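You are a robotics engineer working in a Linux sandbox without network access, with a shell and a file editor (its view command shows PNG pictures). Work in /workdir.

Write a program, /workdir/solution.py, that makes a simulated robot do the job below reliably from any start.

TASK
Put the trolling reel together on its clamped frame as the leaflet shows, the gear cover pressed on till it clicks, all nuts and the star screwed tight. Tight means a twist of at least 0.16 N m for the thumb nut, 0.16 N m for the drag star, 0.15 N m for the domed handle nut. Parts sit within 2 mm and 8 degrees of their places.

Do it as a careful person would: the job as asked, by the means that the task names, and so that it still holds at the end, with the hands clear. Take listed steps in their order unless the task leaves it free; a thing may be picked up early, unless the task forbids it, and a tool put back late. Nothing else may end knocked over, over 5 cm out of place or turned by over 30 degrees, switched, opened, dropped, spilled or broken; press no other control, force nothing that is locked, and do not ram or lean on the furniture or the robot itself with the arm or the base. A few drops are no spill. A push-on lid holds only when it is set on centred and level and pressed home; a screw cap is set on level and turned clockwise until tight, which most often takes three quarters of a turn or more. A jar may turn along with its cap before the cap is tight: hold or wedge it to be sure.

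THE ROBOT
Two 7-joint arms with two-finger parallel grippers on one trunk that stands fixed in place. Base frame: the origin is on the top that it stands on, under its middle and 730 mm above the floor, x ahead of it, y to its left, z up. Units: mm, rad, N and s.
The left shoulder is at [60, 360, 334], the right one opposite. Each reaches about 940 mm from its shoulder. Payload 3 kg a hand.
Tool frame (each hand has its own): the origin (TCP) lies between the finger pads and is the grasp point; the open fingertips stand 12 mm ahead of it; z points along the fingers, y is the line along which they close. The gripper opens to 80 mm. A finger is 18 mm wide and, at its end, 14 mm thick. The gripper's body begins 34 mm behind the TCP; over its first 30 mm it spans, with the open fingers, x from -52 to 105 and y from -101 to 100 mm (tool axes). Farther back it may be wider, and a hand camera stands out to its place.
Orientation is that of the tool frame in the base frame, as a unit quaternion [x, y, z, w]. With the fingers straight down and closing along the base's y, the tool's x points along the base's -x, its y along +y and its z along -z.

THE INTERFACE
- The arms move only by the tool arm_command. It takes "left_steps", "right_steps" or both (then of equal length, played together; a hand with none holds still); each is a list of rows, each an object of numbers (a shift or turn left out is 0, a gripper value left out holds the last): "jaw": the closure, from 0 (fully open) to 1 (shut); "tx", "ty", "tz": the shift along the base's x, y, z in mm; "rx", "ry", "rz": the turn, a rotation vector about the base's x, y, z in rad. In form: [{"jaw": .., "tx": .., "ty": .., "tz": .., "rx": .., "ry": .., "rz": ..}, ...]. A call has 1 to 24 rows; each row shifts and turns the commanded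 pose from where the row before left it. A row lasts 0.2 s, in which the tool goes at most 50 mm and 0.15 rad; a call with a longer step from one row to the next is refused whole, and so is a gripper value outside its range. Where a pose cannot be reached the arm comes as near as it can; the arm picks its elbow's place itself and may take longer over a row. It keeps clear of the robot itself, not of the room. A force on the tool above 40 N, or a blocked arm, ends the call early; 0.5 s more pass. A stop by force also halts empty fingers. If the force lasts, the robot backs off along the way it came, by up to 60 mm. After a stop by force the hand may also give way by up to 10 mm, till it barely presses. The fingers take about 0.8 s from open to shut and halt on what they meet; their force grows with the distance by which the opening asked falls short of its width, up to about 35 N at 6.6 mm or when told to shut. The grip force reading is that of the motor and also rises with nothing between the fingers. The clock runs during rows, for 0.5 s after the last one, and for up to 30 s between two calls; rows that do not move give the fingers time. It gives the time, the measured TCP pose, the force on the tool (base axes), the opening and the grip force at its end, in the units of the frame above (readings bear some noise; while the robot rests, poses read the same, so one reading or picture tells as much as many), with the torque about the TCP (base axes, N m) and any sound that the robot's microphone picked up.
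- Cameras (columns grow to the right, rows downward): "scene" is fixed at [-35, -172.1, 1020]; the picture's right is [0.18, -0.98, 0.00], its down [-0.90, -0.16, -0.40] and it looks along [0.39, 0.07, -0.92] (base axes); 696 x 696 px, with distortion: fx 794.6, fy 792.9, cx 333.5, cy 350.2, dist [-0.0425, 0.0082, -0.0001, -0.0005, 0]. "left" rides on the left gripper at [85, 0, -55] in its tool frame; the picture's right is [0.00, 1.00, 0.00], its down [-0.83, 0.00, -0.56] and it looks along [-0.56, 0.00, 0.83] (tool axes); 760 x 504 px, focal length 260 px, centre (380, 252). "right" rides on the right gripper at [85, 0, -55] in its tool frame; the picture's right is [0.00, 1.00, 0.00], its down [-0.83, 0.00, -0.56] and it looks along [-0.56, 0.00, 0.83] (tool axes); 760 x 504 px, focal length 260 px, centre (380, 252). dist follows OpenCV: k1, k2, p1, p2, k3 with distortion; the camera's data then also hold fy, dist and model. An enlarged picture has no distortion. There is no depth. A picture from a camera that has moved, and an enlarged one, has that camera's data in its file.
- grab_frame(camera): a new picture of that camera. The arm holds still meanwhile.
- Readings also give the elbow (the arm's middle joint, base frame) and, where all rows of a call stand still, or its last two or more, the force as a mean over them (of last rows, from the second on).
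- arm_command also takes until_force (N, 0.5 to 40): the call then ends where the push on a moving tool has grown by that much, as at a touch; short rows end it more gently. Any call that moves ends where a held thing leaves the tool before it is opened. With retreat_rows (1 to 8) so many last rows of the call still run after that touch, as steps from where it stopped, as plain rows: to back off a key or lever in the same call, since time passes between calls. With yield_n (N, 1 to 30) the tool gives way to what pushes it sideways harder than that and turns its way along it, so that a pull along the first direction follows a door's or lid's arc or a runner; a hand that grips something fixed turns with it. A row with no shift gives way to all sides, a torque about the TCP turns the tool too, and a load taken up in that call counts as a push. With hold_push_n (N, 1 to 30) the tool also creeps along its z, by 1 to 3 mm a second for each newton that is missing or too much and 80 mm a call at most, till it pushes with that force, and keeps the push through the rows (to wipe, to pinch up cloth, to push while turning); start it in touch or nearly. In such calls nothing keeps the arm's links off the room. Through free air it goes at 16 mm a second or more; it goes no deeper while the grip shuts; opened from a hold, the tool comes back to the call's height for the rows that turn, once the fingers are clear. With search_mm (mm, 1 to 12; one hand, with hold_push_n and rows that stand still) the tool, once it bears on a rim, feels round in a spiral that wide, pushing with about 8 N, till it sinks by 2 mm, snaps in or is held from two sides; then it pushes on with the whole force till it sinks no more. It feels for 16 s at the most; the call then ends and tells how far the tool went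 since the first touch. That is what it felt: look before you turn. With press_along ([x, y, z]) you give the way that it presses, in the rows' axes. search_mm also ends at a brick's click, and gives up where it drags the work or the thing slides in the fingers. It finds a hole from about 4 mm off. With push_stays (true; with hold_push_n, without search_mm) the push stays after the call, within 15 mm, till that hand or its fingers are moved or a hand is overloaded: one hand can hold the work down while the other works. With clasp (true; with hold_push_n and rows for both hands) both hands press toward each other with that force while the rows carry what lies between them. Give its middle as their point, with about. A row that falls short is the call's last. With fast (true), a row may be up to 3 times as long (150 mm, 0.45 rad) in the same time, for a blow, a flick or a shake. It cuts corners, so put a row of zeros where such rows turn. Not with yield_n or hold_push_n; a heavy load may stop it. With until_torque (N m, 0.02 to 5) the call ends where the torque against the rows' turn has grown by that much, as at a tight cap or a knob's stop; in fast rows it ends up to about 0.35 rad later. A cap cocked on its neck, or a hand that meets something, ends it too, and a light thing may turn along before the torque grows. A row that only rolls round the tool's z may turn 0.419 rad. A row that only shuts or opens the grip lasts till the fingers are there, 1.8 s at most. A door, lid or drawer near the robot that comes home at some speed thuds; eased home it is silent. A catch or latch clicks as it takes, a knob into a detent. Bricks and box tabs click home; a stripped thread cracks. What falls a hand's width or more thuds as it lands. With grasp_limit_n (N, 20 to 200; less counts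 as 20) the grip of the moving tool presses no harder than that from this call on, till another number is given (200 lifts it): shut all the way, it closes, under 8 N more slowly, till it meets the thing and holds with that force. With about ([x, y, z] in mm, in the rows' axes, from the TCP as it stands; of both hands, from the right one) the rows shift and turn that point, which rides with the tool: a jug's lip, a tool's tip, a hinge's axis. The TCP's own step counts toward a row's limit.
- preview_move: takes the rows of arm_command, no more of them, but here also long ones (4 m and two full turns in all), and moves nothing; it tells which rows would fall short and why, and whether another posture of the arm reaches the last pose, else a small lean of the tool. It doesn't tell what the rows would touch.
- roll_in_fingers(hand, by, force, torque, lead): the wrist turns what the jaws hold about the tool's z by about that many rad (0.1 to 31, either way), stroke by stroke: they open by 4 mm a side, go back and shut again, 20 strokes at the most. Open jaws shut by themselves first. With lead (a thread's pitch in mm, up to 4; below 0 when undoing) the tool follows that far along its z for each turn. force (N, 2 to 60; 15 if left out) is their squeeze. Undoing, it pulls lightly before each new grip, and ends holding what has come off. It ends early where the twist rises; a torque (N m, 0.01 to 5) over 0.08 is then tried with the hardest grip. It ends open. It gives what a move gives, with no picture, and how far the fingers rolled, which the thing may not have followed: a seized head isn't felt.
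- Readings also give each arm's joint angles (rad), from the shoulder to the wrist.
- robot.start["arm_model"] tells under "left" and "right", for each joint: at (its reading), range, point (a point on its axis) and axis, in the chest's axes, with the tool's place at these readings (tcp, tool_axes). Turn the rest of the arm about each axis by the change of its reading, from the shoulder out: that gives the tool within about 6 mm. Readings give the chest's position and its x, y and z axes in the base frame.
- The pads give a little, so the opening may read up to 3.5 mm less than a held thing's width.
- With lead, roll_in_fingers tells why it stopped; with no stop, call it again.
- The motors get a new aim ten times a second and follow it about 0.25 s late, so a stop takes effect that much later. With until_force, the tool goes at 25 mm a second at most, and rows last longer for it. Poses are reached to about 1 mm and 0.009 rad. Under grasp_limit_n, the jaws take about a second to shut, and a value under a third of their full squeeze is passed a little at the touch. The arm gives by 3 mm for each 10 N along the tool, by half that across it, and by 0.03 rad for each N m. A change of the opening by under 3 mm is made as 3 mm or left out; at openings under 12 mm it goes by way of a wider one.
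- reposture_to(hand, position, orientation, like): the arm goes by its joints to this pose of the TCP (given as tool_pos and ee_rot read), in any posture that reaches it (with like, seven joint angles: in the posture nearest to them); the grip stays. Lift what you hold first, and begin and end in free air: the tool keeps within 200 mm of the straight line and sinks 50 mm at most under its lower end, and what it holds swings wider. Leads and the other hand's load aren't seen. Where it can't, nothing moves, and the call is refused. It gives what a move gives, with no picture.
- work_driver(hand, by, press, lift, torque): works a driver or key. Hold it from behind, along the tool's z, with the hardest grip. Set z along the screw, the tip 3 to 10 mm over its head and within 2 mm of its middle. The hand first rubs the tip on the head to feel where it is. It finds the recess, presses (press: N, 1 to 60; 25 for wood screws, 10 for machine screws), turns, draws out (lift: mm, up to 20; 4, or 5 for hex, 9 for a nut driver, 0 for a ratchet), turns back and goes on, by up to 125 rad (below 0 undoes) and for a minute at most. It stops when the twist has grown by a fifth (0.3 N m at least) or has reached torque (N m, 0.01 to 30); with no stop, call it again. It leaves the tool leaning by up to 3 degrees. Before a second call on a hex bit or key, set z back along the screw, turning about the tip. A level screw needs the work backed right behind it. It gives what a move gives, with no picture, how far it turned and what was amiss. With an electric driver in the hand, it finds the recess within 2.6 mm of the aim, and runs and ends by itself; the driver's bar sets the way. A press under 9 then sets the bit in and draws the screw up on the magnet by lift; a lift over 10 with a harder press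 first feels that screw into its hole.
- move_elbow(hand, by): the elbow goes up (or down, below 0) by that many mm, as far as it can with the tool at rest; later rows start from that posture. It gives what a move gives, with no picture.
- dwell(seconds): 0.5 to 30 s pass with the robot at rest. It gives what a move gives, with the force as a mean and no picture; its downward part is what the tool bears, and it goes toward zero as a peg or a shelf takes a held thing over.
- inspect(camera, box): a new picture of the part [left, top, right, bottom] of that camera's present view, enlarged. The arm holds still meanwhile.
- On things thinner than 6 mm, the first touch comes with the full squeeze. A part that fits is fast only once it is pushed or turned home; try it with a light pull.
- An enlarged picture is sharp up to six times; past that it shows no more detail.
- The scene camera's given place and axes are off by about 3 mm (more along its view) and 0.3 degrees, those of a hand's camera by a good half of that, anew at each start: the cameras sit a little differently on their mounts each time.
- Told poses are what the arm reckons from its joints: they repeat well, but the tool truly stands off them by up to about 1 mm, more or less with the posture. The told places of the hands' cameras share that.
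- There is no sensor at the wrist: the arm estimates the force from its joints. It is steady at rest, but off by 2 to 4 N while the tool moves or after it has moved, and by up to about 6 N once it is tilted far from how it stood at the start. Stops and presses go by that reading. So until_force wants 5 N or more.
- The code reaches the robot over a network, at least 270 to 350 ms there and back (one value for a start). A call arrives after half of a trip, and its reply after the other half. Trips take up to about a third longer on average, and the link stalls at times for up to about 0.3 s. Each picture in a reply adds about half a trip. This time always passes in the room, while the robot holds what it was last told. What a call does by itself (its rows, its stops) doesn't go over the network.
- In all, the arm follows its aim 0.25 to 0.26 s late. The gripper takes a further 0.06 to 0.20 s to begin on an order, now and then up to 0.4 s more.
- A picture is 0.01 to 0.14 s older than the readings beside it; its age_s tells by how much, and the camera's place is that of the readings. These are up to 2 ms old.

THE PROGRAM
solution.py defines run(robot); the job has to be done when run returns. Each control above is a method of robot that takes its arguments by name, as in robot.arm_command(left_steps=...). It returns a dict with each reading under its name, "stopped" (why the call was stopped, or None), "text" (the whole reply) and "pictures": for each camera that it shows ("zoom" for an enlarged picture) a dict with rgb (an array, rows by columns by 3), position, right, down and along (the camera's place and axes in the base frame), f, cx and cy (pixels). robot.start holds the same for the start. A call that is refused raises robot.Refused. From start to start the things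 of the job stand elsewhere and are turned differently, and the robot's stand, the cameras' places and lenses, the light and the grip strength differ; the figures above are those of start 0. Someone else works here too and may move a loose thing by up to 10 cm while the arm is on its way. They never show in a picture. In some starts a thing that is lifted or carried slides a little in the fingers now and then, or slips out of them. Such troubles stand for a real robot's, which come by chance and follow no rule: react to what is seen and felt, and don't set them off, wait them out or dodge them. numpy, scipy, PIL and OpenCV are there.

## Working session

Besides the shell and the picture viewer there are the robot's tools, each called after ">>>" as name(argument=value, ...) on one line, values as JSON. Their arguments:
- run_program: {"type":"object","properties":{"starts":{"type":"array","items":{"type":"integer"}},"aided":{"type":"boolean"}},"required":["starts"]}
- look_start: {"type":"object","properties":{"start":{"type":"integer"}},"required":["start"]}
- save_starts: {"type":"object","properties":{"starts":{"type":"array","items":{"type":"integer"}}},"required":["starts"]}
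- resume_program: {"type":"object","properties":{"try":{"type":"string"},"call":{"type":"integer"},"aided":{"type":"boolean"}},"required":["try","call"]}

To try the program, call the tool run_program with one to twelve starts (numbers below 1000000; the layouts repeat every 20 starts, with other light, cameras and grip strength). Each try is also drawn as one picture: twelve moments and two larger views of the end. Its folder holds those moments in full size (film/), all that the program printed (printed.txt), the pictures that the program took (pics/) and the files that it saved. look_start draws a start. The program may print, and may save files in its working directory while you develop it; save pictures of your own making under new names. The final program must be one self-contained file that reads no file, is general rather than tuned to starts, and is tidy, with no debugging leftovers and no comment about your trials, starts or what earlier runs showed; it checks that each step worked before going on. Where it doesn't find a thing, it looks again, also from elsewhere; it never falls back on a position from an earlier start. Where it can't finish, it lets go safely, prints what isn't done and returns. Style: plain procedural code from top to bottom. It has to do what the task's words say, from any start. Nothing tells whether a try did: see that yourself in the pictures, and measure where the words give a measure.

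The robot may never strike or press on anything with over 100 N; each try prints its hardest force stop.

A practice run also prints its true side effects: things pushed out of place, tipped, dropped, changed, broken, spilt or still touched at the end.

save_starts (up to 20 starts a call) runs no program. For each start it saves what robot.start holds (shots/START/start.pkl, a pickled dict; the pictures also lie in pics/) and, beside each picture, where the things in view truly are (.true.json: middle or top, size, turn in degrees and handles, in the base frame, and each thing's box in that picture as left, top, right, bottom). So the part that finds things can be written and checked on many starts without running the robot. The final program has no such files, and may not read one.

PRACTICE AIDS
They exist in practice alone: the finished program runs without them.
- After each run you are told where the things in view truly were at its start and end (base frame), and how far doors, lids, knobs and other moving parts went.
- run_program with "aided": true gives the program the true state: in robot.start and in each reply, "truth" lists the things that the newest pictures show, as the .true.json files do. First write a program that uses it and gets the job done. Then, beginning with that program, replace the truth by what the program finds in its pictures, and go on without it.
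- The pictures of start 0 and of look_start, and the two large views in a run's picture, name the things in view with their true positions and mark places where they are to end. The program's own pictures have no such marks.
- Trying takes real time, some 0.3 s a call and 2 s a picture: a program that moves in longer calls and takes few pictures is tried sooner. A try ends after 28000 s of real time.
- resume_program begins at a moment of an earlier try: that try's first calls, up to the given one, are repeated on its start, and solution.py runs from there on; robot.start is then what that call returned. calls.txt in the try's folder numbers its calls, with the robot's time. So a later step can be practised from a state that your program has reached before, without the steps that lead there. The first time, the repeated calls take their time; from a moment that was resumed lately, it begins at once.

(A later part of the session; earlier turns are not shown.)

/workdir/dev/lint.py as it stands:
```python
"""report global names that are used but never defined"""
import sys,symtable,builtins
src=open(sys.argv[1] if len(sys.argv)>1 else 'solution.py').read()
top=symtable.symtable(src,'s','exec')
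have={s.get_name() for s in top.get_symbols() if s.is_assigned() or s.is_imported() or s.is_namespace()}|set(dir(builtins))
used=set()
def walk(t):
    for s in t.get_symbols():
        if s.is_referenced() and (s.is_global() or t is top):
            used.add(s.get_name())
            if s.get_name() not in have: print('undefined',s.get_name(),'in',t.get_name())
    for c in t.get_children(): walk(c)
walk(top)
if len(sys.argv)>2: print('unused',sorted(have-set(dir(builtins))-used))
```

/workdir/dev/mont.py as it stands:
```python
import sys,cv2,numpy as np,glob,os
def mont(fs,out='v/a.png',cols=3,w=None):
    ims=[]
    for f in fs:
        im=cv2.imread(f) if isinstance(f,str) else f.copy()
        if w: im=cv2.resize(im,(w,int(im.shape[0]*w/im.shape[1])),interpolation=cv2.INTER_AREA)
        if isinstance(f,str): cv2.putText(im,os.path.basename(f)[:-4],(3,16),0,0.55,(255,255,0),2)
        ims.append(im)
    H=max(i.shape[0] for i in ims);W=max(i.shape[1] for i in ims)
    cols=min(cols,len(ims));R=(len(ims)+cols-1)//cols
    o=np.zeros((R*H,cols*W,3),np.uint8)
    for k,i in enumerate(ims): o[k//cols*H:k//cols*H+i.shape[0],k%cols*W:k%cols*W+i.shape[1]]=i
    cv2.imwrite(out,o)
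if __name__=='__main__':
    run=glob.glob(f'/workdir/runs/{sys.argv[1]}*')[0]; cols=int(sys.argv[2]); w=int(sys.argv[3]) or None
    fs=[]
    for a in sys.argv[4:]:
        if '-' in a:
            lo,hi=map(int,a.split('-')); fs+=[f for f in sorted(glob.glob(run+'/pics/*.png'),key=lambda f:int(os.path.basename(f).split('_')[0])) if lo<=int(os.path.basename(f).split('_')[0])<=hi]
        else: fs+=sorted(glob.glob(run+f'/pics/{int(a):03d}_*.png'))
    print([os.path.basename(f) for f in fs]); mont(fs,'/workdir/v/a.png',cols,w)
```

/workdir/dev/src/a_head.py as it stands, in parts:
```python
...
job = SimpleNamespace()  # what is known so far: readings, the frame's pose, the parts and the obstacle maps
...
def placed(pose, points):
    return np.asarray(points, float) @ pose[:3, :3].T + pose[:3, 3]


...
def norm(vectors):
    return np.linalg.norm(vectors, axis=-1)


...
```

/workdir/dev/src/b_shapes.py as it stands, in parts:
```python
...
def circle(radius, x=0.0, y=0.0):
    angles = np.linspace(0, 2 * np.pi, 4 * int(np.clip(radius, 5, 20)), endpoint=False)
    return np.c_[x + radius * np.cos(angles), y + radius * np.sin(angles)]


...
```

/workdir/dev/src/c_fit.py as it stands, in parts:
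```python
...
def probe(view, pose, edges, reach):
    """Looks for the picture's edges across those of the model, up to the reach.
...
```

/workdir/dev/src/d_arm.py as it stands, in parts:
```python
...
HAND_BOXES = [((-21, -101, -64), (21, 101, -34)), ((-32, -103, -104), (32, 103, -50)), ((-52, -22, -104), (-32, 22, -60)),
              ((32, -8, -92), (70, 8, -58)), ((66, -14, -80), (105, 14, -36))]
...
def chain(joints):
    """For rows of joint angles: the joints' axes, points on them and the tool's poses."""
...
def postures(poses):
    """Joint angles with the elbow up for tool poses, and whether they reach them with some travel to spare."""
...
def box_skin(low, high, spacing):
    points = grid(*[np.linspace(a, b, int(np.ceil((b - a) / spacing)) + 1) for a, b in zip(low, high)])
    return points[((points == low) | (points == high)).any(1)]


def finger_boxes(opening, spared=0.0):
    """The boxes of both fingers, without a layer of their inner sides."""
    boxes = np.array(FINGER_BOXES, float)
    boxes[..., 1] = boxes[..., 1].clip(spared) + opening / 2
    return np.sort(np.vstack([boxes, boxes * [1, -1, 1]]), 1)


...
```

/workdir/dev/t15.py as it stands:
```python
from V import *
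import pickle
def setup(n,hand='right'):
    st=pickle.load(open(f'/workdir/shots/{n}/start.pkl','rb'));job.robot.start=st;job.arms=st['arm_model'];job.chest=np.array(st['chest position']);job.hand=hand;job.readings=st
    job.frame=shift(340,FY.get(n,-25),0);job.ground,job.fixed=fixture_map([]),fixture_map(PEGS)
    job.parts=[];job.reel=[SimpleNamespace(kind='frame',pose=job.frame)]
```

>>> run_program(starts=[0,6])

```text
start 0: the program crashed; ended at 140 s after 289 calls; force stops 1, the hardest at 40 N; side effects: none; picture: runs/019_start0/film.png
truly, at the start (base frame, mm): reel pillar middle [415.0, 100.0, 36.0], turned -90.0 degrees; reel pillar middle [415.0, 165.0, 36.0], turned -90.0 degrees; reel foot middle [534.0, 174.0, 28.0], turned -138.0 degrees; wound reel spool middle [450.0, -330.0, 56.0], turned -90.0 degrees; reel head plate middle [445.0, -197.0, 43.0], turned -90.0 degrees; small pinion middle [249.0, 119.0, 15.0], turned 113.0 degrees; main gear middle [330.0, -347.0, 19.0], turned -90.0 degrees; black drag washer middle [350.0, 100.0, 19.0], turned -90.0 degrees; steel washer middle [293.0, 173.0, 9.0], turned -84.0 degrees; white spacer sleeve middle [260.0, -235.0, 16.0], turned 151.0 degrees; reel handle middle [134.0, -25.0, 15.0], turned -179.0 degrees; thumb nut middle [207.0, -183.0, 15.0], turned -35.0 degrees; thumb nut middle [287.0, -194.0, 15.0], turned 17.0 degrees; thumb nut middle [86.0, 41.0, 7.0], turned 12.0 degrees; gear cover middle [468.0, -7.0, 12.0], turned 6.0 degrees; drag star middle [330.0, -260.0, 19.0], turned -90.0 degrees
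truly, at the end (base frame, mm): reel pillar middle [415.0, 100.0, 36.0], turned -90.0 degrees; reel pillar middle [415.0, 165.0, 36.0], turned -90.0 degrees; reel foot middle [534.0, 174.0, 28.0], turned -138.0 degrees; wound reel spool middle [451.0, -332.0, 56.0], turned -94.0 degrees; reel head plate middle [445.0, -197.0, 43.0], turned -90.0 degrees; small pinion middle [249.0, 119.0, 15.0], turned 113.0 degrees; main gear middle [330.0, -347.0, 19.0], turned -90.0 degrees; black drag washer middle [350.0, 100.0, 19.0], turned -90.0 degrees; steel washer middle [293.0, 173.0, 9.0], turned -84.0 degrees; white spacer sleeve middle [260.0, -235.0, 16.0], turned 151.0 degrees; reel handle middle [134.0, -25.0, 15.0], turned -179.0 degrees; thumb nut middle [207.0, -183.0, 15.0], turned -35.0 degrees; thumb nut middle [287.0, -194.0, 15.0], turned 17.0 degrees; thumb nut middle [86.0, 41.0, 7.0], turned 12.0 degrees; gear cover middle [468.0, -7.0, 12.0], turned 6.0 degrees; drag star middle [330.0, -260.0, 19.0], turned -90.0 degrees
Traceback (most recent call last):
  File "solution.py", line 1553, in run
    stow()
    ~~~~^^
  File "solution.py", line 1538, in stow
    travel(P);r=call('reposture_to',hand=job.hand,position=P[:3,3],orientation=Rotation.from_matrix(P[:3,:3]).as_quat(),like=q);note(reading('joint angles'),reading('elbow'))
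    ~~~~~~^^^
  File "solution.py", line 796, in travel
    checked(call("reposture_to", hand=job.hand, position=above[:3, 3] - job.biases[job.hand], like=joints,
    ~~~~~~~^^^^^^^^^^^^^^^^^^^^^^^^^^^^^^^^^^^^^^^^^^^^^^^^^^^^^^^^^^^^^^^^^^^^^^^^^^^^^^^^^^^^^^^^^^^^^^^
  File "solution.py", line 743, in checked
    raise Setback(f"the hand was stopped: {reply['stopped']}")
<run_path>.Setback: the hand was stopped: stopped (right hand): the force on the tool passed its limit at 40 N (the readings are from after the stop); the commanded pose is now the measured one

start 6: the program ran to its end; ended at 261 s after 532 calls; force stops 0; side effects: none; picture: runs/019_start6/film.png
truly, at the start (base frame, mm): reel pillar middle [415.0, -300.0, 36.0], turned -90.0 degrees; reel pillar middle [415.0, -235.0, 36.0], turned -90.0 degrees; reel foot middle [196.0, -369.0, 28.0], turned -169.0 degrees; wound reel spool middle [450.0, -730.0, 56.0], turned -90.0 degrees; reel head plate middle [444.0, -564.0, 43.0], turned -87.0 degrees; small pinion middle [233.0, -492.0, 7.0], turned 178.0 degrees; main gear middle [330.0, -747.0, 19.0], turned -90.0 degrees; black drag washer middle [350.0, -300.0, 19.0], turned -90.0 degrees; steel washer middle [262.0, -238.0, 9.0], turned -96.0 degrees; white spacer sleeve middle [149.0, -638.0, 8.0], turned -161.0 degrees; reel handle middle [232.0, -769.0, 23.0], turned 134.0 degrees; thumb nut middle [238.0, -299.0, 15.0], turned -28.0 degrees; thumb nut middle [459.0, -259.0, 15.0], turned -43.0 degrees; thumb nut middle [496.0, -166.0, 7.0], turned -173.0 degrees; gear cover middle [107.0, -528.0, 12.0], turned 82.0 degrees; drag star middle [330.0, -660.0, 19.0], turned -90.0 degrees
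truly, at the end (base frame, mm): reel pillar middle [415.0, -300.0, 36.0], turned -90.0 degrees; reel pillar middle [415.0, -235.0, 36.0], turned -90.0 degrees; reel foot middle [196.0, -369.0, 28.0], turned -169.0 degrees; wound reel spool middle [450.0, -730.0, 56.0], turned -90.0 degrees; reel head plate middle [444.0, -564.0, 43.0], turned -87.0 degrees; small pinion middle [233.0, -492.0, 7.0], turned 178.0 degrees; main gear middle [330.0, -747.0, 19.0], turned -90.0 degrees; black drag washer middle [350.0, -300.0, 19.0], turned -90.0 degrees; steel washer middle [262.0, -238.0, 9.0], turned -96.0 degrees; reel handle middle [232.0, -769.0, 23.0], turned 134.0 degrees; thumb nut middle [238.0, -299.0, 15.0], turned -28.0 degrees; thumb nut middle [459.0, -259.0, 15.0], turned -43.0 degrees; thumb nut middle [496.0, -166.0, 7.0], turned -173.0 degrees; drag star middle [330.0, -660.0, 19.0], turned -90.0 degrees; domed handle nut middle [208.0, -443.0, 9.0], turned -19.0 degrees; wire brush middle [370.0, -1020.0, 170.0], turned -88.0 degrees
```

```bash
cd /workdir/dev && grep -v "^[0-9]*    \." ../runs/019_start6/log.txt | cut -c1-160 | head -12; cat > t19.py <<'E'
from t15 import *
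import re
def load(run,n):
    P=json.load(open(f'/workdir/runs/{run}/probe.json'));R=[]
    for p in P:
        setup0(n,p['hand']);g=np.array(p['pose']);q=postures(g)[0];pts=chain(q)[1][0];t=p['text']
        st='ok' if 'every row' in t else 'alt' if 'another posture' in t else 'arm' if 'other arm' in t else 'body' if 'body' in t else 'x'
        R.append(dict(hand=p['hand'],g=g,pts=pts,st=st,short=float((re.search(r'short by ([\d.]+)',t) or [0,0])[1])))
    return R
_c={}
def setup0(n,h):
    if _c.get('n')!=n: setup(n,h);_c['n']=n
    job.hand=h
pickle.dump((load('019_start6',6),load('019_start0',0)),open('/tmp/probe.pkl','wb'))
E
python3 t19.py; cat > t20.py <<'E'
from V import *
import collections,itertools
A,B=pickle.load(open('/tmp/probe.pkl','rb'))
print(collections.Counter(r['st'] for r in A),collections.Counter(r['st'] for r in B))
HP=np.vstack([box_skin(*b,10) for b in HAND_BOXES[:2]]+[box_skin(*b,8) for b in finger_boxes(80)]);CP=np.vstack([box_skin(*b,10) for b in HAND_BOXES[3:]])
def feats(r,c):
    g,p=r['g'],r['pts'];d=lambda P:norm(np.reshape(P,(-1,3))[:,:2]-c).min()
    return [d(placed(g,HP)),d(placed(g,CP)),d(placed(g,[[0,0,-110],[0,0,-210]])),d(np.linspace(p[3],p[4],12))]
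for name,D,c in(('base',A,np.array([60,-360])),('post',B,np.zeros(2))):
    F=np.array([feats(r,c) for r in D]);ok=np.array([r['st']=='ok' for r in D]);use=np.array([r['st']!='alt' for r in D])
    best=[]
    for t in itertools.product(*[np.r_[0,np.percentile(F[ok,i],[.5,1,2,4,7,10,15,20])] for i in range(4)]):
        pred=(F>=t).all(1);best.append(((pred&~ok&use).sum()*1+(~pred&ok).sum(),(pred&~ok&use).sum(),(~pred&ok).sum(),np.round(t)))
    for b in sorted(best,key=lambda b:b[0])[:3]: print(name,b,ok.sum(),len(ok))
E
python3 t20.py
```

```text
0 [ 99.2 913.  358.3]
10 [-1.3  0.  -0.2  2.   0.   1.1  0. ] [ 66.2 443.  649.9]
10 [  99.2 -913.   358.3]
15 [-1.6  0.   0.1  2.  -0.   1.1  0. ] [  66.1 -443.   649.9]
195 [ 99.2 913.  358.3]
261 [-1.2 -0.  -0.3  2.   0.   1.1  0. ] [ 65.1 440.9 649.9]Traceback (most recent call last):
  File "/workdir/dev/t19.py", line 14, in <module>
    pickle.dump((load('019_start6',6),load('019_start0',0)),open('/tmp/probe.pkl','wb'))
                                      ~~~~^^^^^^^^^^^^^^^^
  File "/workdir/dev/t19.py", line 4, in load
    P=json.load(open(f'/workdir/runs/{run}/probe.json'));R=[]
                ~~~~^^^^^^^^^^^^^^^^^^^^^^^^^^^^^^^^^^^
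FileNotFoundError: [Errno 2] No such file or directory: '/workdir/runs/019_start0/probe.json'
Traceback (most recent call last):
  File "/workdir/dev/t20.py", line 3, in <module>
    A,B=pickle.load(open('/tmp/probe.pkl','rb'))
                    ~~~~^^^^^^^^^^^^^^^^^^^^^^^
FileNotFoundError: [Errno 2] No such file or directory: '/tmp/probe.pkl'
```

```bash
cd /workdir && tail -9 runs/019_start0/log.txt | cut -c1-250; tail -4 runs/019_start0/calls.txt | cut -c1-400
```

```text
13    . r rep  [  98.6 -913.1  357.8] y-85.9 t0.1 F [-0.2  0.8 -0.8] Tz-0.10 w 79.9 
16    . r rep  [  99.2 -913.1  358.3] y-85.7 t0.1 F [-0.2  0.5 -0.7] Tz-0.08 w 79.9 
16 [-1.4  0.  -0.1  2.   0.   1.1 -0. ] [  66.  -442.   650.2]
21    . r rep  [260.    0.1 200.1] y-0.2 t0.1 F [0.6 0.1 0.2] Tz-0.11 w 79.9 
47    . r rep  [259.6   0.2 199.6] y70.0 t0.2 F [ 0.  -0.6  0.6] Tz-0.12 w 79.9 
75    . r rep  [260.3   0.  200.2] y-70.0 t0.1 F [-1.5 -1.4  1.1] Tz-0.02 w 79.9 
114    . r rep  [260.1  -0.4 200.4] y179.7 t0.3 F [-0.2 -0.5 -0.3] Tz0.00 w 79.9 
114 [  99.2 -913.   358.5]
140    . r rep  [ 329.3 -400.   160.5] y102.3 t70.2 F [0.9 5.5 3.7] Tz0.97 w 79.9 stopped (right hand): the force on the tool passed its limit at 40 N (the readings are from after the stop); ~ is now the measured on
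286 136.1 s preview_move
287 136.4 s preview_move
288 136.8 s preview_move
289 140.2 s reposture_to
```

View /workdir/runs/019_start0/film.png

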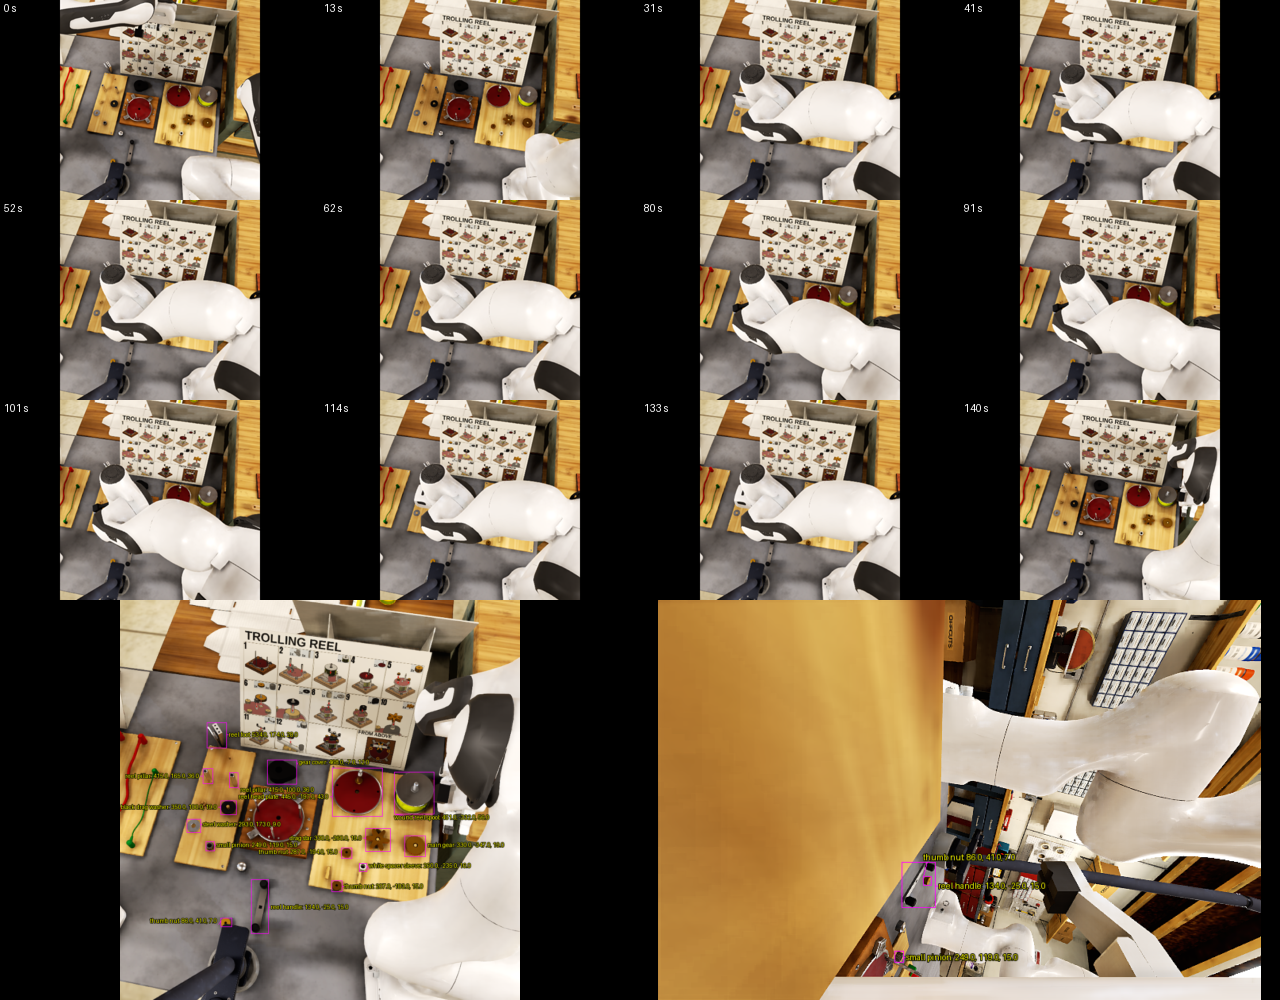

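```bash
cd /workdir/dev
sed -i "s/,load('019_start0',0))/,[])/" t19.py; sed -i "s/,('post',B,np.zeros(2)))/,)/" t20.py; python3 t19.py; python3 t20.py; python3 - <<'E'
from V import *
A,B=pickle.load(open('/tmp/probe.pkl','rb'));c=np.array([60,-360])
HP=np.vstack([box_skin(*b,10) for b in HAND_BOXES[:2]]+[box_skin(*b,8) for b in finger_boxes(80)])
d=lambda P:norm(np.reshape(P,(-1,3))[:,:2]-c).min()
im=np.full((420,900,3),255,np.uint8)
for r in A:
    g,p=r['g'],r['pts'];x,y=d(placed(g,HP)),d(np.linspace(p[3],p[4],12))
    cv2.circle(im,(int(x*3),int(420-(y-100)*1.6)),3,{'ok':(0,160,0),'alt':(0,200,255),'arm':(0,0,255),'body':(255,0,0),'x':(0,0,0)}[r['st']],-1)
for x in range(0,300,50): cv2.putText(im,str(x),(x*3,415),0,.4,0)
for y in range(100,360,50): cv2.putText(im,str(y),(0,int(420-(y-100)*1.6)),0,.4,0)
cv2.imwrite('../v/a.png',im)
E
```

```text
Counter({'ok': 219, 'arm': 173, 'body': 126, 'alt': 2}) Counter()
base (np.int64(33), np.int64(17), np.int64(16), array([ 93.,  95., 150., 190.])) 219 520
base (np.int64(33), np.int64(15), np.int64(18), array([ 93.,  95., 150., 192.])) 219 520
base (np.int64(34), np.int64(20), np.int64(14), array([ 93.,  82., 150., 190.])) 219 520
```

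View /workdir/v/a.png

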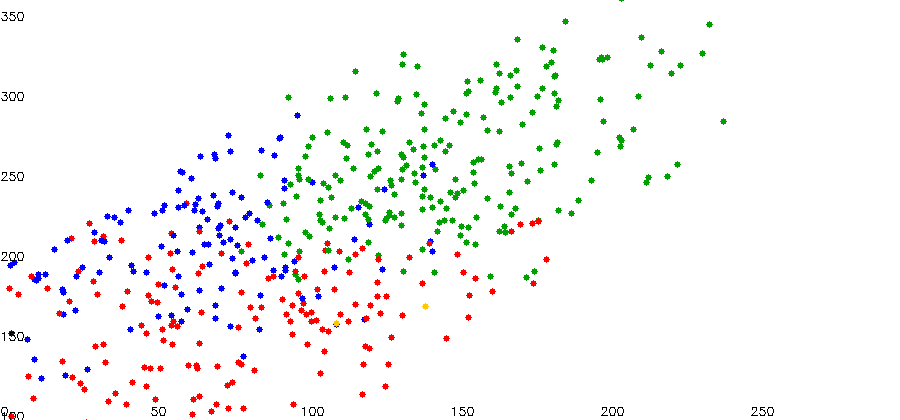

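```bash
cd /workdir && ls dev dev/src && wc -l dev/src/*.py && cat dev/build.sh && cat dev/src/a_head.py dev/src/d_arm.py
```

```text
dev:
V.py
build.sh
e1.py
e2.py
e3.py
e4.py
e5.py
e6.py
e7.py
e8.py
lib0.py
lib1.py
lint.py
mock.py
mont.py
probe_show.py
src
survey1.py
survey2.py
t1.py
t10.py
t11.py
t12.py
t13.py
t14.py
t15.py
t16.py
t17.py
t18.py
t19.py
t2.py
t20.py
t3.py
t4.py
t5.py
t6.py
t7.py
t8.py
t9.py
vt.py
x_probe.py
zdev.py

dev/src:
a_head.py
b_shapes.py
b_smap.py
c_find.py
c_fit.py
d_arm.py
e_plan.py
f_look.py
g_job.py
   69 dev/src/a_head.py
  127 dev/src/b_shapes.py
   49 dev/src/b_smap.py
  218 dev/src/c_find.py
  103 dev/src/c_fit.py
  265 dev/src/d_arm.py
  209 dev/src/e_plan.py
  133 dev/src/f_look.py
  286 dev/src/g_job.py
 1459 total
#!/bin/bash
# build.sh [extra files]: dev build;  build.sh final
cd /workdir
if [ "$1" = final ]; then cat dev/src/*.py > solution.py; else cat dev/src/*.py dev/zdev.py "$@" > solution.py; fi
python3 dev/lint.py
"""Puts the trolling reel together on its clamped frame, in the order of the leaflet.

Every part is found by laying the edges of its model over pictures from the hand's camera. A part that lies
badly is first stood upright on a free spot. Each part is looked at again before it is gripped, while it is held
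and after it is put on. Lengths are in mm, angles in rad, poses are 4 x 4 matrices in the base frame.
"""
from itertools import product
from types import SimpleNamespace

import cv2
import numpy as np
from scipy.spatial.transform import Rotation

job = SimpleNamespace()  # what is known so far: readings, the frame's pose, the parts and the obstacle maps
DEG = np.pi / 180


class Setback(Exception):
    """A step did not work out."""


# ---------------------------------------------------------------------------------------------------- poses

def shift(x=0.0, y=0.0, z=0.0):
    pose = np.eye(4)
    pose[:3, 3] = x, y, z
    return pose


def turn(x=0.0, y=0.0, z=0.0):
    """The pose of a turn by the rotation vector (x, y, z)."""
    pose = np.eye(4)
    pose[:3, :3] = cv2.Rodrigues(np.array([x, y, z], float))[0]
    return pose


def placed(pose, points):
    return np.asarray(points, float) @ pose[:3, :3].T + pose[:3, 3]


def inverse(pose):
    return np.linalg.inv(pose)


def difference(start, goal):
    """The shift and the rotation vector that lead from one pose to another."""
    return goal[:3, 3] - start[:3, 3], Rotation.from_matrix(goal[:3, :3] @ start[:3, :3].T).as_rotvec()


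def norm(vectors):
    return np.linalg.norm(vectors, axis=-1)


def unit(vectors):
    return vectors / np.maximum(norm(vectors), 1e-9)[..., None]


def wrapped(angle, period=2 * np.pi):
    return (angle + period / 2) % period - period / 2


def grid(*axes):
    return np.stack(np.meshgrid(*axes, indexing="ij"), -1).reshape(-1, len(axes)).astype(float)


def downward(yaw, pitch=0.0):
    """The tool pointing down, pitched about its closing line. A pitch above zero lifts the camera's side."""
    return turn(z=yaw) @ turn(y=np.pi + pitch)


# ---------------------------------------------------------------------------------------------------- the arm

HANDS = ("right", "left")
CAMERA = np.array([[0, -0.8266, -0.5628, 85], [1, 0, 0, 0], [0, -0.5628, 0.8266, -55], [0, 0, 0, 1]])
HAND_BOXES = [((-21, -101, -64), (21, 101, -34)), ((-32, -103, -104), (32, 103, -50)), ((-52, -22, -104), (-32, 22, -60)),
              ((32, -8, -92), (70, 8, -58)), ((66, -14, -80), (105, 14, -36))]
FINGER_BOXES = [((-9, 0, -8), (9, 14, 12)), ((-10.5, 5, -20), (10.5, 20, -8)), ((-10.5, 5, -34), (10.5, 27, -20))]
MARGINS = (2, 4, 8, 16)  # clearances that a pose is graded by


def call(name, **given):
    try:
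        reply = getattr(job.robot, name)(**given)
    except job.robot.Refused as reason:
        raise Setback(f"the robot refused: {reason}") from None
    if "left_tool_pos" in reply:
        job.readings = reply
    return reply


def reading(name):
    return np.array(job.readings[f"{job.hand}_{name}"], float)


def tool():
    pose = shift(*(reading("tool_pos") + job.biases[job.hand]))
    pose[:3, :3] = Rotation.from_quat(reading("ee_rot")).as_matrix()
    return pose


def shoulder(hand):
    return np.add(job.arms[hand]["point"][0], job.chest)


def chain(joints):
    """For rows of joint angles: the joints' axes, points on them and the tool's poses."""
    arm = job.arms[job.hand]
    poses = np.tile(shift(*job.chest), (len(joints), 1, 1))
    axes, points = [], []
    for angles, axis, point in zip((joints - arm["at"]).T, unit(np.array(arm["axis"])), np.array(arm["point"])):
        axes.append(poses[:, :3, :3] @ axis)
        points.append(poses[:, :3, :3] @ point + poses[:, :3, 3])
        step = np.tile(np.eye(4), (len(joints), 1, 1))
        step[:, :3, :3] = Rotation.from_rotvec(np.outer(angles, axis)).as_matrix()
        step[:, :3, 3] = point - step[:, :3, :3] @ point
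        poses = poses @ step
    home = shift(*arm["tcp"])
    home[:3, :3] = np.transpose(arm["tool_axes"])
    return np.stack(axes, 1), np.stack(points, 1), poses @ home


def postures(poses):
    """Joint angles with the elbow up for tool poses, and whether they reach them with some travel to spare."""
    poses = np.reshape(poses, (-1, 4, 4))
    side = 1 if job.hand == "right" else -1
    wrist = poses[:, :3, 3] - 207 * poses[:, :3, 2] - shoulder(job.hand)
    bearing = np.arctan2(wrist[:, 1], wrist[:, 0])
    joints = np.tile([0, 0.1, 0, 2.1, 0, 0.9, 0], (len(poses), 1))
    joints[:, 0] = side * bearing
    joints[:, 6] = side * (bearing - np.arctan2(-poses[:, 0, 1], poses[:, 1, 1]))
    for _ in range(20):
        axes, points, reached = chain(joints)
        error = np.c_[(poses - reached)[:, :3, 3] / 300,
                      Rotation.from_matrix(poses[:, :3, :3] @ reached[:, :3, :3].transpose(0, 2, 1)).as_rotvec(),
                      -joints[:, 2]]
        slopes = np.concatenate([np.cross(axes, reached[:, None, :3, 3] - points) / 300, axes,
                                 np.tile(np.eye(7)[:, 2:3], (len(poses), 1, 1))], 2)
        step = np.linalg.solve(slopes @ slopes.transpose(0, 2, 1) + 1e-3 * np.eye(7), slopes @ error[..., None])[..., 0]
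        joints += step / np.maximum(1, np.abs(step).max(1, keepdims=True) / 0.5)
    low, high = np.transpose(job.arms[job.hand]["range"])
    middle = (low[6] + high[6]) / 2
    joints[:, 6] = middle + wrapped(joints[:, 6] - middle)
    inside = (joints > low + [0.1, 0.1, 0, 0.55, 1.0, 0.7, 0.08]) & (joints < high - [0.1, 0.1, 0, 0.1, 1.0, 0.1, 0.08])
    return joints, inside.all(1) & (norm(error) < 0.01)


def box_skin(low, high, spacing):
    points = grid(*[np.linspace(a, b, int(np.ceil((b - a) / spacing)) + 1) for a, b in zip(low, high)])
    return points[((points == low) | (points == high)).any(1)]


def finger_boxes(opening, spared=0.0):
    """The boxes of both fingers, without a layer of their inner sides."""
    boxes = np.array(FINGER_BOXES, float)
    boxes[..., 1] = boxes[..., 1].clip(spared) + opening / 2
    return np.sort(np.vstack([boxes, boxes * [1, -1, 1]]), 1)


HAND_POINTS = np.vstack([box_skin(*box, 6) for box in HAND_BOXES] + [prism(-160, -104, circle(45)).edges[::2, 0]])


def update_maps(without=None):
    """Draws the obstacle maps anew from the fixtures and the parts, each widened by its margin."""
    heights = np.maximum(job.fixed, job.unseen)
    for part in job.parts + job.reel:
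        if part is not without:
            points = body(part)
            np.maximum.at(heights, cells(points), points[:, 2])
    job.maps = {margin: widened(heights, margin) for margin in MARGINS}
    job.link_maps = {}
    for hand in HANDS:
        (foot_x, foot_y), others = cells(shoulder(hand)), job.maps[16].copy()
        others[:foot_x + 50, foot_y - 60:foot_y + 60] = 0  # the arm keeps its links off its own foot by itself
        job.link_maps[hand] = cv2.dilate(others, np.ones((41, 41)))


def headroom(heights, poses, points):
    """How far the lowest of the points stays above the height map, for each pose."""
    gaps = []
    for some in np.array_split(poses, 1 + len(poses) // 64):
        world = points @ some[:, :3, :3].transpose(0, 2, 1) + some[:, None, :3, 3]
        gaps.append((world[..., 2] - heights[cells(world)]).min(1))
    return np.concatenate(gaps)


def clearance(poses, joints, opening, load=None):
    """The widest of MARGINS by which hand, arm and load pass all obstacles in each pose, or 0."""
    points = chain(joints)[1]
    links = np.stack([poses[:, :3, 3] - 210 * poses[:, :3, 2]]
                     + [points[:, 3] + share * (points[:, 4] - points[:, 3]) for share in (0.25, 0.5, 0.75, 1)], 1)
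    free = (links[..., 2] - job.link_maps[job.hand][cells(links)] > 60).all(1)
    grade = np.zeros(len(poses))
    for margin in MARGINS:
        fingers = np.vstack([box_skin(*box, 4) for box in finger_boxes(opening, min(margin + 1.5, 13))])
        for shape, above in ((fingers, -0.6 if margin < 16 else 8), (HAND_POINTS, min(margin, 8)), (load, min(margin, 8))):
            if shape is not None and free.any():
                free[free] = headroom(job.maps[margin], poses[free], shape) > above
        grade[free] = margin
    return grade


def graded(poses, opening, load=None):
    """The postures for an array of poses of any shape, and their clearances, which are 0 out of reach."""
    flat = np.reshape(poses, (-1, 4, 4))
    joints, reached = postures(flat)
    grade = np.zeros(len(flat))
    if reached.any():
        grade[reached] = clearance(flat[reached], joints[reached], opening, load)
    return joints.reshape(*np.shape(poses)[:-2], 7), grade.reshape(np.shape(poses)[:-2])


def effort(poses, joints):
    """A cost for going to each pose. It grows with the joints' travel, and with each failure near that pose."""
    cost = np.abs(joints - reading("joint angles")).max(1) / 4
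    for hand, failed in job.failures:
        near = (norm(poses[:, :3, 3] - failed[:3, 3]) < 60) & (norm(poses[:, :3, 0] - failed[:3, 0]) < 0.6)
        cost += 3 * (hand == job.hand) * near * (1 + (norm(poses[:, :3, 2] - failed[:3, 2]) < 0.1))
    return cost


def rows_between(start, goal, pace=48.0, swing=0.145):
    move, spin = difference(start, goal)
    count = max(1, int(np.ceil(max(norm(move) / pace, norm(spin) / swing))))
    return [dict(zip(("tx", "ty", "tz", "rx", "ry", "rz"), np.r_[move, spin] / count)) for _ in range(count)]


def rows_down(depth, pace):
    return rows_between(np.eye(4), shift(z=-depth), pace)


def jaw_row(opening):
    return {"jaw": 1 - min(opening, 80) / 80}


def play(rows, **how):
    """Runs rows of any number. The reply is that of the last call; a stop ends them."""
    for first in range(0, len(rows), 24):
        reply = call("arm_command", **{job.hand + "_steps": rows[first:first + 24]}, **how)
        if reply["stopped"]:
            break
    return reply


def checked(reply):
    if reply["stopped"]:
        raise Setback(f"the hand was stopped: {reply['stopped']}")


def settle(goal):
    """Takes the tool straight to a pose nearby, and corrects it till it is there."""
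    for _ in range(3):
        checked(play(rows_between(tool(), goal)))
        move, spin = difference(tool(), goal)
        if norm(move[:2]) < 0.5 and norm(spin) < 0.008:
            break
    if norm(move) > 3 or norm(spin) > 0.04:
        raise Setback("the hand fell short of its pose")


def corner(pose, joints, height):
    """A pose in reach at the height over the given one, and its posture. Near the shoulder it lies farther out."""
    if pose[2, 3] >= height:
        return pose, joints
    outward = unit((pose[:3, 3] - shoulder(job.hand)) * [1, 1, 0])
    poses = [shift(*(out * outward + [0, 0, height - pose[2, 3]])) @ pose for out in (0, 15, 30, 50, 80, -20, -50)]
    found, reached = postures(poses)
    reached &= np.abs(found[:, 6] - joints[6]) < 2
    return (poses[reached.argmax()], found[reached.argmax()]) if reached.any() else (pose, joints)


def route(start, goal, opening, load):
    """The lowest clear way up, across by the joints and down: its two corners and the posture at the second."""
    first, last = reading("joint angles"), postures(goal)[0][0]
    lowest = 0
    if norm(goal[:2, 3] - start[:2, 3]) > 130:  # a long way also passes over parts that may have been moved into it
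        lowest = max([body(part)[:, 2].max() for part in job.parts] + [45]) + 12 + (15 if load is None else load[:, 2].max())
    for margin, height in product((16, 4), lowest + np.array([0, 40, 70, 110, 150, 190, 230, 280, 340, 400])):
        (lifted, second), (above, third) = corner(start, first, height), corner(goal, last, height)
        sweep = np.vstack([np.linspace(first, second, 20), np.linspace(third, last, 20),
                           np.linspace(second, third, 8 + int(40 * np.abs(third - second).max()))])
        poses = np.vstack([np.linspace(start, lifted, 20), np.linspace(above, goal, 20), chain(sweep[40:])[2]])
        aside = [norm(poses[:, :2, 3] - end[:2, 3]) + 100 * norm(poses[:, :3, 0] - end[:3, 0]) for end in (start, goal)]
        needed = np.select([aside[0] < 5, np.minimum(*aside) < 30], [0, 2], margin)
        if (clearance(poses, sweep, opening, load) >= needed).all():
            return lifted, above, third
    raise Setback("there is no clear way for the hand")


def travel(goal, opening=None):
    """Takes the tool to a pose by a clear way, with what it holds. Empty fingers go to the opening as it sets off."""
    job.aim, start = goal, tool()
    load = placed(inverse(job.held.grip), thinned(SHAPES[job.held.part.kind].skin, 3)) if job.held else None
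    lifted, above, joints = route(start, goal, max(opening or 0, reading("grip_width")), load)
    rows = rows_between(start, lifted) if lifted[2, 3] > start[2, 3] else []
    if opening and abs(opening - reading("grip_width")) > 2:
        rows.append(jaw_row(opening))
    if rows:
        checked(play(rows))
    checked(call("reposture_to", hand=job.hand, position=above[:3, 3] - job.biases[job.hand], like=joints,
                 orientation=Rotation.from_matrix(above[:3, :3]).as_quat()))
    if above[2, 3] > goal[2, 3]:
        checked(play(rows_between(tool(), goal)))


def travel_to_best(poses, costs, opening=None, margin=4):
    """Goes to the cheapest of the poses that the hand can get to, and gives its number."""
    joints, grade = graded(poses, max(opening or 0, reading("grip_width")))
    for _ in range(6):
        total = np.where(grade >= margin, costs + effort(poses, joints) + 8 / np.maximum(grade, 1), np.inf)
        if np.isinf(total.min()):
            break
        try:
            travel(poses[total.argmin()], opening)
            return total.argmin()
        except Setback:
            job.failures.append((job.hand, job.aim))
            grade[total.argmin()] = 0
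            if job.readings["stopped"]:
                raise
    raise Setback("the hand found no place to go to")


def park():
    """Takes the working hand out of the way, to its own side."""
    side = 1 if job.hand == "left" else -1
    bearings = side * np.array([85, 70, 55, 40, 25]) * DEG
    poses = [shift(*shoulder(job.hand)[:2], 400) @ turn(z=bearing) @ shift(x=400) @ downward(0) for bearing in bearings]
    travel_to_best(np.array(poses), 2.0 * np.arange(len(poses)), margin=16)


def use(hand):
    if hand != job.hand:
        park()
        job.hand = hand
```

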